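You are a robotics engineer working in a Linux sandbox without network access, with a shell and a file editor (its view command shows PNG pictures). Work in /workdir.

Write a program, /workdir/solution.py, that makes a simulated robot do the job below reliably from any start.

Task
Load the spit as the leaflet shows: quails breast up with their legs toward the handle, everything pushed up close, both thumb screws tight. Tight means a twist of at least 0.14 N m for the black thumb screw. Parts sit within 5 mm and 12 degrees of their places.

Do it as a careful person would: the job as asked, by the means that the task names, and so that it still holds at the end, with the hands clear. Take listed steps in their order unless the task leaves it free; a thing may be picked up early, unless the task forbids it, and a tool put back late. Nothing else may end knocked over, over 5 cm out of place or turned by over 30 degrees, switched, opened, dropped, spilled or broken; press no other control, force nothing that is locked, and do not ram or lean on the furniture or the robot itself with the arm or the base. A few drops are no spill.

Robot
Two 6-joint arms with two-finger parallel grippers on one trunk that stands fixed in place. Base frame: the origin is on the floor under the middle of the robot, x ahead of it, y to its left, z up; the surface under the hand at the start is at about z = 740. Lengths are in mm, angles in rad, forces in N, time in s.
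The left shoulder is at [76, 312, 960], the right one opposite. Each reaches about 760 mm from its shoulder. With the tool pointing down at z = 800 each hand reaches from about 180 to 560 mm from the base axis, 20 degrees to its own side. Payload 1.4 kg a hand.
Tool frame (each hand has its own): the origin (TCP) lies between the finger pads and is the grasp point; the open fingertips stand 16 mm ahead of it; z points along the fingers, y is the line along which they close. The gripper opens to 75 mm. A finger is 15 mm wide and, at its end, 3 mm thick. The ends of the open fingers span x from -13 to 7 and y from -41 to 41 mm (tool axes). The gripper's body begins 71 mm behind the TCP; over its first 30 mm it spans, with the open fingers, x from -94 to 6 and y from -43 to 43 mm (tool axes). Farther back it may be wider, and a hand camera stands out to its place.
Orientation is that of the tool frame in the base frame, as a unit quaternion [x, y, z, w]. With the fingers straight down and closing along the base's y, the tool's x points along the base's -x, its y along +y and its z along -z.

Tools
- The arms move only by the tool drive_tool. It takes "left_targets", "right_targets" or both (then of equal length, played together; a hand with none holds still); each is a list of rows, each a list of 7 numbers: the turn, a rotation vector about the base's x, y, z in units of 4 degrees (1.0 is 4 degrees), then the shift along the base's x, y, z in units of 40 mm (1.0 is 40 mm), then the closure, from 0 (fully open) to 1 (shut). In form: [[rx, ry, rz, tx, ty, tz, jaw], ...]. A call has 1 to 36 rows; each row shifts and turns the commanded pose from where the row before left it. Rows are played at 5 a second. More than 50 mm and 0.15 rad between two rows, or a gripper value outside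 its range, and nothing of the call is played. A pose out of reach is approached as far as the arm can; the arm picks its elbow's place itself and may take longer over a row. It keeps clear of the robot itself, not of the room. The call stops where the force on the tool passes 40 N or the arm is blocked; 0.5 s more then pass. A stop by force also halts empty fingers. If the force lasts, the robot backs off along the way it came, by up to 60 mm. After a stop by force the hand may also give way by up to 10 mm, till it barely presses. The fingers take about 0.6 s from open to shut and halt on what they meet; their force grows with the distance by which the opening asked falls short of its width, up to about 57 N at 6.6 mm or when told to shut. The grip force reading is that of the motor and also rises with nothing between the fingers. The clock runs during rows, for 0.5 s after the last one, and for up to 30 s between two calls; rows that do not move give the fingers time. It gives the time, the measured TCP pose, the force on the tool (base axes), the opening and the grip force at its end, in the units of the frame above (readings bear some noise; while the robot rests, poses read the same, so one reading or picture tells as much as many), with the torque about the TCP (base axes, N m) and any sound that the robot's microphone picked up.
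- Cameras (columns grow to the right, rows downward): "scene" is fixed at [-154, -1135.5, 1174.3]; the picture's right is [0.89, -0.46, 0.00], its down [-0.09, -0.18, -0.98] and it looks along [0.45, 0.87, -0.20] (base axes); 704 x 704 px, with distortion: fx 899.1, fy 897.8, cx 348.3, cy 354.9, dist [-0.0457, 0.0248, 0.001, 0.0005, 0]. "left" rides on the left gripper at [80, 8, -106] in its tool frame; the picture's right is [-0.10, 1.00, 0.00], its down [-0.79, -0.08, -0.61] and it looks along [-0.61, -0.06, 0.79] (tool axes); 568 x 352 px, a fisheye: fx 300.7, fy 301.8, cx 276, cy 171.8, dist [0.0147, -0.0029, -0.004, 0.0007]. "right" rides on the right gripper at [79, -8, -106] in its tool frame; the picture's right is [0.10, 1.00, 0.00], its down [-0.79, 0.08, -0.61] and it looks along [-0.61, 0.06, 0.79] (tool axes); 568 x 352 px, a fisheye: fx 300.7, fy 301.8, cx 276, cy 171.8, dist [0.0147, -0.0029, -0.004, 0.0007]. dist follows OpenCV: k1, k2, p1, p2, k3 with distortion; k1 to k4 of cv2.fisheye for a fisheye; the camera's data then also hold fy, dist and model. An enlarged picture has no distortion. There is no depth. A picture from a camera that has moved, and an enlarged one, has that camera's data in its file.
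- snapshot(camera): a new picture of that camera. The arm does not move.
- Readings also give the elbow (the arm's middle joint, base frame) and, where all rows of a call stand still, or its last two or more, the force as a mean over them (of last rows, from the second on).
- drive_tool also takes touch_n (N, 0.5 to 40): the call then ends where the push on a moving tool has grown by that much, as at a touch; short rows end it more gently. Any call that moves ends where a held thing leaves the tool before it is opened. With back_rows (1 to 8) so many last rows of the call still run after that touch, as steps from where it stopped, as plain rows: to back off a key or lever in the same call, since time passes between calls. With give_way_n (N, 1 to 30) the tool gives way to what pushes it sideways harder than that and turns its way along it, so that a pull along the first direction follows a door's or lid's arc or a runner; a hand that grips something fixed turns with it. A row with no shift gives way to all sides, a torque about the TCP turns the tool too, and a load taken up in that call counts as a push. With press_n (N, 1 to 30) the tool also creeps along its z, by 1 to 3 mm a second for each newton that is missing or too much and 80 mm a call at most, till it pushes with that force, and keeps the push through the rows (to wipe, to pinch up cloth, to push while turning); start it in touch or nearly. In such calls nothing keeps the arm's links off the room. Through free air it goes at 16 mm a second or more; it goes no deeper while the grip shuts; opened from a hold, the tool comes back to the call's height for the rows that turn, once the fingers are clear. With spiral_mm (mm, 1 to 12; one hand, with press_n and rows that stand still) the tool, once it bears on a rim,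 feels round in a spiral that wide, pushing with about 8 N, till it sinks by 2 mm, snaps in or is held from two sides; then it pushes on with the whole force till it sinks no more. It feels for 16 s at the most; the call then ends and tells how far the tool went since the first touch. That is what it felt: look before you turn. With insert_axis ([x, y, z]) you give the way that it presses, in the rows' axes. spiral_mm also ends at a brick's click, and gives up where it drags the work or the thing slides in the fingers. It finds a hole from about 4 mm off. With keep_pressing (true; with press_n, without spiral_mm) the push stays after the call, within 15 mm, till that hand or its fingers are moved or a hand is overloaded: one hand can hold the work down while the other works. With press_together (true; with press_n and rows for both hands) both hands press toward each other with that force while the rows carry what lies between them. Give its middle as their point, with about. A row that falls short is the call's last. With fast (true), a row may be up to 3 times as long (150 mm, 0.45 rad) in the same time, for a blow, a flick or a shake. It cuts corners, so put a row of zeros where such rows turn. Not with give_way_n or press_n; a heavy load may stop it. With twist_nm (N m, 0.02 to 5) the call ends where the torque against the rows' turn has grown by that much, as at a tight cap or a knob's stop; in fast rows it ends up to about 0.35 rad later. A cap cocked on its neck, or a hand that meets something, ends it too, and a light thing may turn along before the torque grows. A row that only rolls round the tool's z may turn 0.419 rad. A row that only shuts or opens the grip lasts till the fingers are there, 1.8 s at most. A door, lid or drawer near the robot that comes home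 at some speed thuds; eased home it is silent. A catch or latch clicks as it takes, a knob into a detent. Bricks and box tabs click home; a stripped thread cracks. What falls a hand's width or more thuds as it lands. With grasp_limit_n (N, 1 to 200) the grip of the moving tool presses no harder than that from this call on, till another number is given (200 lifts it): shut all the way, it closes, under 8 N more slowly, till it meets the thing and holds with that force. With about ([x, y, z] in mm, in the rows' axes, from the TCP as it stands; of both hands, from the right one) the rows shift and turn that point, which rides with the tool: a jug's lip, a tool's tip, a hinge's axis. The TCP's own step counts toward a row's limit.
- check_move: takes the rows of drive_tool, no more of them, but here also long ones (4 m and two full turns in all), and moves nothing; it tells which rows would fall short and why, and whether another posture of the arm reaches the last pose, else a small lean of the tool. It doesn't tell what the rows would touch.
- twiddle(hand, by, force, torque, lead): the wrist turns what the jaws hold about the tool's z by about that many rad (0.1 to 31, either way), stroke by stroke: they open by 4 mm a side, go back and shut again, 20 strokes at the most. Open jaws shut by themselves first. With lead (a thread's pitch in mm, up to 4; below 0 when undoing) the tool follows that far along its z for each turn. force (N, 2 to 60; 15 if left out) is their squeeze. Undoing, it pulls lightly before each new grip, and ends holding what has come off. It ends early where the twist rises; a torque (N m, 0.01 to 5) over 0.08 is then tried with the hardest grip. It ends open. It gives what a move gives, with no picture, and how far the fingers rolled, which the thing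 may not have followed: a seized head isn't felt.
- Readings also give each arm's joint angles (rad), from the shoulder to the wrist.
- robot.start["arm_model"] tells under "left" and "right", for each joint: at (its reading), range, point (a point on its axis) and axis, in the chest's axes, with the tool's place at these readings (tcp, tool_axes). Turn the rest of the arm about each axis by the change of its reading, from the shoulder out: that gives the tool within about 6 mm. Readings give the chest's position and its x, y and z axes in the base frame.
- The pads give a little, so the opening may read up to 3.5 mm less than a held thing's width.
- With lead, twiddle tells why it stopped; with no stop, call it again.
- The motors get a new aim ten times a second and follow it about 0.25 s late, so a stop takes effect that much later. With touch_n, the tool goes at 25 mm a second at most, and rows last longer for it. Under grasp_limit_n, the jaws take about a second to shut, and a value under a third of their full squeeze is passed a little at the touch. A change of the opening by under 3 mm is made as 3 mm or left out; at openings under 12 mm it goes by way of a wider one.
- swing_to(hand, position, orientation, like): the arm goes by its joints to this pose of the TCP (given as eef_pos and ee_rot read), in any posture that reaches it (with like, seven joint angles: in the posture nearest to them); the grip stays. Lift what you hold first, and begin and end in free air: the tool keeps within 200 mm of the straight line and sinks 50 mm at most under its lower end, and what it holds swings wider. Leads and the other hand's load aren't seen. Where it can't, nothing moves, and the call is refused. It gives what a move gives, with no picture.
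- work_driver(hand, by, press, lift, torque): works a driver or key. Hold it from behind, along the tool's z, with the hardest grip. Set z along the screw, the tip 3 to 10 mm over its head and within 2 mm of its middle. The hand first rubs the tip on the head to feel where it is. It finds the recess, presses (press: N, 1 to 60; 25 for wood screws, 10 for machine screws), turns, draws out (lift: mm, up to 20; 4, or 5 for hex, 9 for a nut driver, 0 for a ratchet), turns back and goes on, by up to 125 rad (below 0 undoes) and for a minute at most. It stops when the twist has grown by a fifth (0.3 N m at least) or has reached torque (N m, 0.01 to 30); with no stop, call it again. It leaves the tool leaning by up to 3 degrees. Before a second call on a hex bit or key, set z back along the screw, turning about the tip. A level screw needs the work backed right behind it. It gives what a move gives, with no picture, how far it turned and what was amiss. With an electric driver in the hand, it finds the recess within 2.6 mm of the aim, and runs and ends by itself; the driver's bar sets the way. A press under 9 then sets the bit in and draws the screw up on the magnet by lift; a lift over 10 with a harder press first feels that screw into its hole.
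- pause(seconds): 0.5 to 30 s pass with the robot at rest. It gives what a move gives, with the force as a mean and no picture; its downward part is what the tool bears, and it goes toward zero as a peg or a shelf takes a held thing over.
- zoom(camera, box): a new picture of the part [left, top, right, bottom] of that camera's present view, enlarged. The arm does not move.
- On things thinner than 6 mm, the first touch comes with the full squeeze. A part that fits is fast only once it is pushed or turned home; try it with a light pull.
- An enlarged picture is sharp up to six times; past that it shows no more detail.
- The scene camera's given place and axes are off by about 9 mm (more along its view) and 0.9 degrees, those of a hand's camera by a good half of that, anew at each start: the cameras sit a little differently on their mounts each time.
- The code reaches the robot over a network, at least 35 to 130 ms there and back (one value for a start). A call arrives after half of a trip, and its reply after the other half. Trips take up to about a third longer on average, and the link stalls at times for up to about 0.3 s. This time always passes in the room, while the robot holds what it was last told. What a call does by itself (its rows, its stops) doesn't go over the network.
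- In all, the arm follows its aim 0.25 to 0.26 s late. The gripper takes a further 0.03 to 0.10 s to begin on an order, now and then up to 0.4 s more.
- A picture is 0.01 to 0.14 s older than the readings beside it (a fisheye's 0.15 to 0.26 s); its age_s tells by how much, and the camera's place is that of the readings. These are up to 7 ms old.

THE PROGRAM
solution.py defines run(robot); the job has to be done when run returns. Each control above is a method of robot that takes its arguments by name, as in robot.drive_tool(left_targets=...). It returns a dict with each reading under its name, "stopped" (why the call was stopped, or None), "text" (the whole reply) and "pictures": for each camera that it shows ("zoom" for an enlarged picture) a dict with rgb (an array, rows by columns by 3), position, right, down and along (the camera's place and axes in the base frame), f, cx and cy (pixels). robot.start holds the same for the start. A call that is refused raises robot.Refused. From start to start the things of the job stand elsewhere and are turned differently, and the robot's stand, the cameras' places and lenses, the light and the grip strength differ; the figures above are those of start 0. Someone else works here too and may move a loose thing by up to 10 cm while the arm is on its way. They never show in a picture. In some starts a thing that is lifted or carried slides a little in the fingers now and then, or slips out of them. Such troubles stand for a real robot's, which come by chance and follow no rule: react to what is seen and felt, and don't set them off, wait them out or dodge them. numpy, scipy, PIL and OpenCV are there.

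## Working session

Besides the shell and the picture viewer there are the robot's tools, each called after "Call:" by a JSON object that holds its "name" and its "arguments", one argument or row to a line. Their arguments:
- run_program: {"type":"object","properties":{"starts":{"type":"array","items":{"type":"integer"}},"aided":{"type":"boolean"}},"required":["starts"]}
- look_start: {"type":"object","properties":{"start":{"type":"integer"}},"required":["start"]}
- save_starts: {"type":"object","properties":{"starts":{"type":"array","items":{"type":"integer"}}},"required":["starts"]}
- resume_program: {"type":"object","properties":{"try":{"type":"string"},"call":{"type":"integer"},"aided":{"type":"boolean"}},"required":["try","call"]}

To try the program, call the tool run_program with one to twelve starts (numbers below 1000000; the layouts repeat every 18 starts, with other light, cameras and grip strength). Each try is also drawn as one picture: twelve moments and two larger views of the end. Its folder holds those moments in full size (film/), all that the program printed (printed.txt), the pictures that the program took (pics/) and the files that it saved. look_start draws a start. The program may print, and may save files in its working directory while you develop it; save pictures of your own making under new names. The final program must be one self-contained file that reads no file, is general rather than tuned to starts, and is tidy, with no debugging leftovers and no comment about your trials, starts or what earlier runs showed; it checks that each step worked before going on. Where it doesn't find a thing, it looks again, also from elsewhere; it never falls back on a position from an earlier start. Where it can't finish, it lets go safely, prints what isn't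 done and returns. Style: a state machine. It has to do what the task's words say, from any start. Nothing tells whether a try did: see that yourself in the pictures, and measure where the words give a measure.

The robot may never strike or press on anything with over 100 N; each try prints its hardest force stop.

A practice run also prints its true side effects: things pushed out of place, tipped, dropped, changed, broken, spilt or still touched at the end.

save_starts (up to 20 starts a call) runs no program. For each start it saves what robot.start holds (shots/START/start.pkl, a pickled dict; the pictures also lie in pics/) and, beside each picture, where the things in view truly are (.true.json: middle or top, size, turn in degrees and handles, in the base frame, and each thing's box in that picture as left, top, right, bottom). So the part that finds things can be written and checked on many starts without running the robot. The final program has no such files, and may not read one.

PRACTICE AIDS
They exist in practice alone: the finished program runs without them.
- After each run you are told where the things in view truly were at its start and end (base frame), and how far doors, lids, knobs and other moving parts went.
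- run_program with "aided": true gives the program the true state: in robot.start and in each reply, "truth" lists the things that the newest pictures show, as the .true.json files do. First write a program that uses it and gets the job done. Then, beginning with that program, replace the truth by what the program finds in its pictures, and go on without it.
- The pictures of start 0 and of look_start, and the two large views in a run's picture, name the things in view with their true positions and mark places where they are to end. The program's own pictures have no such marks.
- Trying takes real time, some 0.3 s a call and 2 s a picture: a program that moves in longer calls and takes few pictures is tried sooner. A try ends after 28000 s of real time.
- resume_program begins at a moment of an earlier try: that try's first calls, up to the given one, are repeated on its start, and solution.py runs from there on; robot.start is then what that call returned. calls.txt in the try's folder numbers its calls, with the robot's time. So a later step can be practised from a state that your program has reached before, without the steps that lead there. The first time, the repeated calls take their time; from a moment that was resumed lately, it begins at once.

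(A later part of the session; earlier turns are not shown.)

```bash
cd /workdir && ls && wc -l src/*.py && cat src/j_scan.py
```

```text
L
LG
S
TQ
__pycache__
build.sh
dev.py
e.py
ed1.py
ed10.py
ed11.py
ed12.py
ed13.py
ed14.py
ed15.py
ed16.py
ed17.py
ed18.py
ed19.py
ed2.py
ed20.py
ed21.py
ed22.py
ed23.py
ed24.py
ed25.py
ed3.py
ed4.py
ed5.py
ed6.py
ed7.py
ed8.py
ed9.py
exp10.py
exp5.py
exp6.py
exp7.py
exp8.py
exp9.py
exp_common.py
layouts.py
lg.py
lib.py
lint.py
m1.txt
m2.py
m2.txt
mj.py
mock.py
mont.py
mp.py
o1.txt
o2.txt
old
pics
q1.py
q2.py
q3.py
q4.py
q5.py
q6.py
q7.py
qb.py
qe.py
qm.py
qm2.py
qm3.py
qo.py
qt.py
qt2.py
qt3.py
qt4.py
qt5.py
qt6.py
qv.py
rodcases.pkl
runs
screw_dev.py
shots
show_truth.py
skills_dev.py
solution.py
src
start0
state
surveys
t1.py
t10.py
t11.py
t12.py
t13.py
t14.py
t15.py
t16.py
t17.py
t18.py
t19.py
t2.py
t20.py
t21.py
t22.py
t23.py
t24.py
t25.py
t26.py
t27.py
t3.py
t30.py
t31.py
t32.py
t33.py
t34.py
t35.py
t36.py
t37.py
t38.py
t39.py
t4.py
t40.py
t41.py
t42.py
t43.py
t44.py
t45.py
t46.py
t47.py
t48.py
t49.py
t5.py
t50.py
t51.py
t52.py
t53.py
t54.py
t55.py
t56.py
t57.py
t58.py
t5m.py
t6.py
t60.py
t61.py
t62.py
t63.py
t64.py
t65.py
t66.py
t67.py
t68.py
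t7.py
t8.py
t9.py
tv.py
v
   170 src/a_base.py
   395 src/b_robot.py
   153 src/c_calib.py
   169 src/d_shapes.py
   138 src/e_fit.py
   195 src/f_world.py
   238 src/g_parts.py
   218 src/h_plans.py
   189 src/i_hands.py
   278 src/j_scan.py
   358 src/k_rod.py
   156 src/l_screws.py
   378 src/m_job.py
  3035 total


# ---------------------------------------------------------------------------
# Finding things: a map of the table made from many wide views
# ---------------------------------------------------------------------------
class Map:
    """The table from above. tint: brightness, red against green and green against blue, all against the table's."""
    STEP, CORNER, SIZE = 2.0, np.array([180.0, -720.0]), (350, 720)

    def __init__(self, views, border=None):
        self.views = views
        self.places = self.CORNER + self.STEP * np.stack(np.indices(self.SIZE), -1)
        points = np.dstack([self.places, np.full(self.SIZE, TABLE + 8)])
        layers = np.full((*self.SIZE, 4, len(views)), 255, np.uint8)
        for k, view in enumerate(views):
            near = norm(points - view.eye) < 600
            pixels = np.full((*self.SIZE, 2), -1.0)
            pixels[near] = view.project(points[near])
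            edges = norm(view.slopes(1.0))
            edges = cv2.GaussianBlur(np.clip(edges - 2.5 * np.median(edges), 0, 0.08), (0, 0), 2.5)
            shown = view.shows(pixels)
            layers[shown, :, k] = sample(np.dstack([view.rgb, 2500 * edges]), pixels)[shown].round()
        layers.sort(kind="stable")
        count = (layers[..., 3:, :] < 255).sum(-1, keepdims=True)
        known = count[..., 0, 0] >= 2
        middle = np.take_along_axis(layers, np.maximum(count - 1, 0) // 2, -1)[..., 0].astype(np.float32)
        tint, central = tint_of(middle[..., :3]), known & (np.abs(self.places - (480, 0)) < (120, 500)).all(-1)
        self.tint = (tint - np.median(tint[central if border is None else known], axis=0)) * known[..., None]
        self.edges = np.minimum(middle[..., 3] / 100, 1) * known
        self.border = self.table_border(known) if border is None else border
        self.open = self.footprint([self.border[:, 0]], 12)
        self.edges *= cv2.erode(self.open, np.ones((25, 25), np.uint8), borderValue=0)

    def table_border(self, known):
        plain = known & (self.edges < 0.2) & (self.tint[..., 1:].sum(-1) < 0.27) & (self.tint[..., 0] > -0.55)
        labels = cv2.connectedComponents(cv2.erode(plain.astype(np.uint8), np.ones((7, 7), np.uint8)))[1]
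        return cv2.convexHull(self.places[labels == np.bincount(labels[labels > 0]).argmax()].astype(np.float32))

    def footprint(self, outlines, grow=0.0, corner=CORNER, size=SIZE, filled=True):
        mask = np.zeros(size, np.uint8)
        for outline in outlines:
            hull = cv2.convexHull(np.rint((outline[:, 1::-1] - corner[::-1]) / self.STEP).astype(np.int32))
            cv2.fillConvexPoly(mask, hull, int(filled))
            cv2.polylines(mask, [hull], True, 1, 1 + int(2 * grow / self.STEP))
        return mask.astype(np.float32)

    def likeness(self, tint, spread):
        """Where the map has about a tint, near edges."""
        return np.exp(-0.5 * norm((self.tint - tint) / spread) ** 2) * np.minimum(8 * cv2.blur(self.edges, (21, 21)), 1)

    def strike_out(self, thing):
        """Takes a thing out of the search; of one that parts may lie on, only its edge."""
        if thing.name == "leaflet":
            self.open *= 1 - self.footprint([apply(thing.T, [(-210, 0, 0), (210, 0, 0), (290, 400, 0), (-290, 400, 0)])], 10)
        elif thing.name in ("stand", "holder", "tray"):
            self.edges *= 1 - self.footprint([apply(thing.T, thing.shape.pieces[0])], 9, filled=False)
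        elif thing.low[2] < TABLE + 25:
            self.open *= 1 - self.footprint([apply(thing.T, piece) for piece in thing.shape.pieces], 8)

    def spots(self, score, pieces, yaws, contrast=1.0, least=0.1, apart=30):
        """Yields level poses at which the pieces cover much of a score and their surroundings little, best first."""
        half = int((max(norm(piece[:, :2]).max() for piece in pieces) + 14) / self.STEP)
        window = np.full(2, -half * self.STEP), (2 * half + 1,) * 2
        best, which = np.zeros(self.SIZE, np.float32), np.zeros(self.SIZE)
        for yaw in yaws:
            inner, outer = (self.footprint([piece @ turn(yaw * EZ).T for piece in pieces], grow, *window) for grow in (0, 12))
            kernel = inner / inner.sum() - contrast * (outer - inner) / (outer - inner).sum()
            response = cv2.filter2D(score.astype(np.float32), -1, kernel, borderType=cv2.BORDER_CONSTANT)
            best, which = np.maximum(best, response), np.where(response > best, yaw, which)
        while (best * self.open).max() > least:
            peak = np.unravel_index((best * self.open).argmax(), self.SIZE)
            best[norm(self.places - self.places[peak]) < apart] = 0
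            yield pose(turn(which[peak] * EZ), np.r_[self.places[peak], TABLE])

    def spots_of(self, name):
        """Yields the likely places of a part that has a colour of its own; without a name, of anything with edges."""
        if name in ("quail", "handle"):
            return self.spots(self.likeness(*TINTS[name]), kind_of(name).shape.pieces, HALF_CIRCLE[::5], 0.7, 0.12, 40)
        score, contrast = (self.likeness(*TINTS[name]), 0.7) if name else (self.edges * self.open, 0.4)
        return self.spots(score, upright(lathe([(0, 12)])), [0.0], contrast, 0.12, 22)

    def views_at(self, point, count):
        """The nearest views that show a point."""
        return sorted((view for view in self.views if view.shows(view.project(point[None]), 12)[0]),
                      key=lambda view: norm(view.eye - point))[:count]


TINTS = {"stand": ((-0.69, -0.21, 0.02), (0.25, 0.08, 0.08)), "holder": ((0, -0.43, -0.25), (0.3, 0.15, 0.12)),
         "bearing": ((-0.3, 0.16, 0.56), (0.35, 0.12, 0.2)), "handle": ((-0.34, 0.26, 0.21), (0.25, 0.09, 0.09)),
         "quail": ((0.1, 0.1, 0.035), (0.2, 0.035, 0.04)), "screw": ((-0.9, 0, 0), (0.35, 0.09, 0.09))}
HALF_CIRCLE = np.arange(60) * np.pi / 60
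TO_THE_RIGHT = np.arange(-12, 13) * 0.04 - np.pi / 2


def find_stand(chart):
    for spot in chart.spots(chart.likeness(*TINTS["stand"]), STAND.pieces[:1], TO_THE_RIGHT[9:16]):
        T, found = search(STAND, swung(shifted(spot, ROD_HEIGHT * EZ), EZ, np.arange(-3, 4) * 0.04), grid([30, 14, 16]),
                          chart.views_at(spot[:3, 3], 10), (0.02, 0.02, 0.05, 8, 8, 8), spans=(5, 4, 3, 2))
        if found > 0.35:
            return T
    raise Missing("the stand is not seen")


def find_furniture(chart, rod):
    """The leaflet, the holder and the tray, as far as they are in view."""
    brightness = cv2.blur(chart.tint[..., 0], (5, 15))
    brightening = np.clip((np.roll(brightness, -11, 0) - np.roll(brightness, 11, 0)) / 0.25, 0, 1) * chart.edges
    things = []
    for name, shape, height, score, pieces, yaws in (
            ("leaflet", LEAFLET, 0, brightening * (chart.places[..., 0] > rod.place[0] - 40),
             [block((-210, -1, 0), (210, 1, 0)).reshape(-1, 3)], TO_THE_RIGHT),
            ("holder", HOLDER, 9, chart.likeness(*TINTS["holder"]), HOLDER.pieces, HALF_CIRCLE),
            ("tray", TRAY, 7, chart.edges, TRAY.pieces[1:], HALF_CIRCLE)):
        for spot in itertools.islice(chart.spots(score * chart.open, pieces, yaws, 0.2, 0.5), 1):
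            T, _ = search(shape, swung(shifted(spot, height * EZ), EZ, (0, -0.025, 0.025)), grid([12, 12, 0]),
                          chart.views_at(spot[:3, 3], 14), (0.005, 0.005, 0.04, 8, 8, 1.5), 1, spans=(5, 4, 3, 2))
            things.append(Thing(name, shape, T))
            chart.strike_out(things[-1])
    return things


def levelling(points):
    """The move of the frame that brings points, which lie on the table, to the table's height."""
    middle = np.mean(points, 0)
    rows, heights = np.c_[np.ones(len(points)), (points - middle)[:, :2]], points[:, 2] - TABLE
    plane = np.array([np.median(heights), 0, 0])
    for scale in (6, 3, 2, 2):
        weighted = rows.T / (1 + ((heights - rows @ plane) / scale) ** 2) ** 2
        plane = np.linalg.solve(weighted @ rows + np.diag([0, 1, 1]) / 0.012 ** 2, weighted @ heights)
    return shifted(turned(np.eye(4), np.array([-plane[2], plane[1], 0]), middle), -plane[0] * EZ)


FORKS = ["end fork", "double fork"]
PARTS = collections.Counter({"quail": 3, "handle": 1, "bearing": 1, "screw": 2, "end fork": 2, "double fork": 2})


class Finder(Hands):
    """Finding the spit and its parts."""

    def __init__(self, robot):
        super().__init__(robot)
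        self.rod = self.length = None

    def move_frame(self, move, views=()):
        for view in views:
            view.T = move @ view.T
        for thing in self.world.things[1:]:
            thing.put(move @ thing.T)
        for arm in self.arms:
            arm.base = move @ arm.base

    def look_round(self):
        """Calibrates the arms and finds the stand; returns the views."""
        self.world, self.rod = World(), None
        for arm in self.arms:
            arm.regain_aim()
        shots = survey(self.arms)
        calibrate(self.arms, shots)
        views = [shot[3] for shot in shots]
        T = find_stand(Map(views))
        self.rod = Thing("rod", ROD, T)
        self.world.things += [Thing("stand", STAND, T), self.rod]
        self.move_frame(levelling(apply(T, [-ROD_HEIGHT * EZ])), views)
        return views

    def level(self):
        """Sets the frame level with the table that the parts lie on."""
        feet = [thing.place - (kind_of(thing.name).rests[0][2, 3] + 4 * (thing.name == "quail")) * EZ
                for thing in self.world.named(*PARTS)]
        self.move_frame(levelling(np.array(feet + [self.rod.place - ROD_HEIGHT * EZ])))

    def look_again(self):
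        """Looks over the whole table for the parts that are not where they were thought to be."""
        for arm in self.arms:
            self.use(arm, FULL_OPENING)
        for arm in self.arms:
            self.world.travel(arm, SURVEY_JOINTS[0])
        self.take_stock(self.chart_table([shot[3] for shot in survey(self.arms)]))

    def look_near(self, place):
        """Looks round a place for the parts that are not where they were thought to be."""
        arm, point, views = self.nearest_arm(place), np.r_[place[:2], TABLE + 15], []
        self.use(arm, FULL_OPENING)
        for _ in range(5):
            self.world.travel(arm, self.world.viewpoint(arm, point, (), [unit(point - view.eye) for view in views], 240))
            views.append(arm.snapshot())
        chart = self.chart(views, self.world.border)
        chart.open *= norm(chart.places - place[:2]) < 170
        self.take_stock(chart, trusting=True)

    def chart(self, views, border=None):
        tall = [thing for thing in self.world.things[1:] if thing.high[2] > TABLE + 75 and thing.name != "leaflet"]
        for view in views:
            view.cover(tall, TABLE + 25)
        return Map(views, border)

    def chart_table(self, views):
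        """Maps the whole table and places the furniture on it."""
        chart, world = self.chart(views), self.world
        world.border = chart.border
        world.things = [thing for thing in world.things if thing.name not in ("leaflet", "holder", "tray")]
        world.things += find_furniture(chart, self.rod)
        return chart

    def take_stock(self, chart, trusting=False):
        """Forgets the parts that have gone from their places, and finds those that are lacking.

        If trusting, a clear fit to the map's views will do for a part with a colour of its own.
        Any other find is checked from close by."""
        world, doubtful = self.world, []
        for thing in self.on_table():
            near = world.screen(chart.views_at(thing.place, 7), thing.place, 50, [thing])
            if len(near) > 3 and locate_lying(thing.name, [thing.T], grid([4, 4, 0]), near, False)[1] < 0.28:
                world.things.remove(thing)
        for thing in world.things[1:]:
            chart.strike_out(thing)
        holes = [holder.T @ pose(None, x * EX) for holder in world.named("holder") for x in (-28, 28)]
        for name in ("quail", "handle", "bearing", "screw", None):
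            spots = itertools.islice(chart.spots_of(name), PARTS[name] + 2 if name else 12)
            for spot in itertools.chain(holes * (name == "screw"), spots):
                names = [lacking for lacking in self.lacking() if name in (lacking, None)]
                near = chart.views_at(spot[:3, 3], 7)
                if names and len(near) > 2:
                    found, thing = self.identify(spot[:3, 3], names, near)
                    if found > 0.45:
                        chart.strike_out(thing)
                    if trusting and name and found > 0.48 + 0.06 * (name == "screw"):
                        world.things.append(thing)
                    else:
                        doubtful.append((found + 0.1 * bool(name), thing.place if found > 0.4 else spot[:3, 3]))
        tried = []
        for _, place in sorted(doubtful, key=lambda entry: -entry[0]):
            place, names = np.r_[place[:2], TABLE], self.lacking()
            known = tried + [thing.place for thing in self.on_table()]
            if names and len(tried) < 3 + 2 * len(names) + len(known) * trusting and \
                    all(norm((place - other)[:2]) > 24 for other in known):
                tried.append(place)
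                names = sorted(set(names + FORKS * any(name in FORKS for name in names)))
                with contextlib.suppress(Trouble):
                    found, thing = self.identify(place, names, self.close_views(place + 16 * EZ, 150, 3))
                    if found > kind_of(thing.name).sure + 0.06 * (thing.name in FORKS):
                        world.things.append(thing)

    def on_table(self):
        return [thing for thing in self.world.named(*PARTS) if thing.low[2] < TABLE + 25]

    def lacking(self):
        return list(PARTS - collections.Counter(thing.name for thing in self.world.things))

    def identify(self, spot, names, views):
        """The named part that fits best near a spot and is not known yet, after the share of its edges found."""
        fits = []
        for name in names:
            found, T = fit_at_spot(name, spot, self.world.screen(views, spot, 70), name in self.upset)
            thing = Thing(name, kind_of(name).shape, T)
            new = all(norm(thing.place - other.place) > 15 for other in self.on_table())
            free = thing.low[2] > TABLE - 11 and self.world.gap([thing], self.world.named("holder"), 1.0) > -8
            fits.append((found * (new and free), thing))
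        return max(fits, key=lambda entry: entry[0])

    def measure_rod(self):
        stand, = self.world.named("stand")
        ends = []
        for arm, shape, s, size, reach in ((self.arms[0], COLLAR, 0, 110, [8, 8, 6]),
                                           (self.arms[1], ROD_END, ROD_LENGTH, 130, [26, 14, 8])):
            guess = self.rod.T @ pose(None, s * EX)
            for sure in (0.35, 0.32, 0.28):
                views = self.close_views(apply(guess, (-15 if s else 10, 0, 0)), size, 3, [self.rod], arm)
                T, found = search(shape, [guess], grid(reach), views, (0.02, 0.01, 0.03, 8, 8, 8))
                if found > sure:
                    break
            else:
                raise Trouble("the rod is not seen clearly")
            ends.append(T[:3, 3])
        along = unit(ends[1] - ends[0])
        self.length = norm(ends[1] - ends[0])
        self.rod.put(pose(axes_from(np.cross(EZ, along), np.cross(along, np.cross(EZ, along))), ends[0]))
        stand.put(self.rod.T)
```

```bash
cd /workdir && cat t68.py && cat e.py && cat build.sh && cat exp9.py && cat S
```

```text
from dev import *
import re
rows=[]; B={'end fork':Shape(END_FORK.pieces[:0]+[block((-11,-14,-11),(11,14,11))]),'double fork':Shape([block((-7,-14,-11),(7,14,11))])}
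for f in sorted(glob.glob('runs/04[89]_*/f*_fit_at_spot_[de][on].pkl')+glob.glob('runs/05*/f*_fit_at_spot_[de][on].pkl')):
    D=load_state(f)
    if not .38<D['f']<.62 or len(D['views'])!=3: continue
    o=f[:-6]+('en' if f[-6:-4]=='do' else 'do')+'.pkl'
    if os.path.exists(o) and load_state(o)['f']>D['f']: continue
    name=D['name']; T=D['T']
    if D['truth']:
        t=np.array(re.search(r'\[(.*?)\]',D['truth']).group(1).split(','),float); c=apply(T,(17.5,0,5)) if name=='end fork' else T[:3,3]
        true=norm((c-t)[:2])<14
    else: true=False
    D=fitcase(f); th=Thing(name,kind_of(name).shape,T); per=[]
    for v in D['views']:
        Tv,a=locate_across(th,v,5); per.append((a,fit(B[name],Tv,[v],(.01,.01,.01,.3,.3,.3),spans=(1.2,.8),view_slack=.05)[1]))
    rows.append((true,*np.mean(per,0)[::-1],D['f'],name[0],f[5:22]))
for r in sorted(rows): print(int(r[0]),*['%.2f'%x for x in r[1:4]],*r[4:])
import glob
def files(): return sorted(glob.glob('/workdir/src/*.py'))
def sub(a,b,path=None,all=False):
    hits=[f for f in ([path] if path else files()) if a in open(f).read()]
    assert len(hits)==1 or (all and hits),(hits,a[:70])
    for f in hits:
        s=open(f).read(); assert all or s.count(a)==1,('many',a[:70]); open(f,'w').write(s.replace(a,b))
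def cut(a,b,new):
    """replace from a up to (not including) b"""
    hits=[f for f in files() if a in open(f).read()]; assert len(hits)==1,(hits,a[:70])
    s=open(hits[0]).read(); assert s.count(a)==1,('many',a); i=s.index(a); j=s.index(b,i+1) if b else len(s); open(hits[0],'w').write(s[:i]+new+s[j:])
#!/bin/bash
# lib.py = library + development helpers; solution.py = that + an experiment file
cd /workdir; cat src/[a-z]_*.py exp_common.py > lib.py; cat lib.py $1 > solution.py; python3 -m py_compile solution.py

STOP_AT=None; MAX_TROUBLES=12; SHORT=[]; LIMIT=7000
def shorten():
    global LEAFLET_STEPS
    log('SHORT'); del LEAFLET_STEPS[2:7]
    LEAFLET_STEPS[2]=LEAFLET_STEPS[2]._replace(entry=0)
    def push(self):
        if len(self.loaded)==2: return 'inspect'
        self.push_home(self.part,self.step,self.flip,min(5*self.count("push the part home",6),25)); return 'inspect'
    def inspect(self,old=Job.inspect):
        if len(self.loaded)<2: return old(self)
        self.measure_on_rod(self.loaded[2:]+[self.part]); self.loaded.append(self.part); return 'fetch'
    Job.push,Job.inspect=push,inspect
def run(robot):
    spy(); robot,saved=restore(robot)
    job,state=saved or (Job(robot),'survey')
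    if not saved: job.short=any(norm(np.subtract(robot.start['left_eef_pos'],p))<.3 for p in SHORT)
    if job.short: shorten()
    troubles=0; T0=time.time()
    try:
      while state and state!=STOP_AT:
        t0=time.time(); log('STATE',state,job.step.name if job.step else 'screw')
        state=job.enter(state); troubles+=state=='recover'
        if state not in('find_parts','finish',None): checkpoint(robot,'%s (%.0fs)'%(state,time.time()-t0),(job,state))
        if troubles>MAX_TROUBLES or time.time()-T0>LIMIT: print('cut off'); break
    except Exception: print(traceback.format_exc()[-500:]); log(traceback.format_exc())
    finally: log('SPENT %.0f'%(time.time()-T0),time.process_time(),dict(SPENT)); print('loaded',len(job.loaded),'screws',len(job.screws))
#!/bin/bash
awk -v a=$3 -v b=$4 '$1>=a && $1<=b' /workdir/runs/$1_start$2/log.txt | grep -v "fit_at_spot\|take_stock\|CHECK\|best_mount\|fit_on_rod\|rod_error\|wrong way${6:+\|$6}" | sed "s/\['_run_module_as_main', '_run_code', '<module>', //; s/; the commanded pose is now the measured one//" | cut -c1-${5:-160}
```

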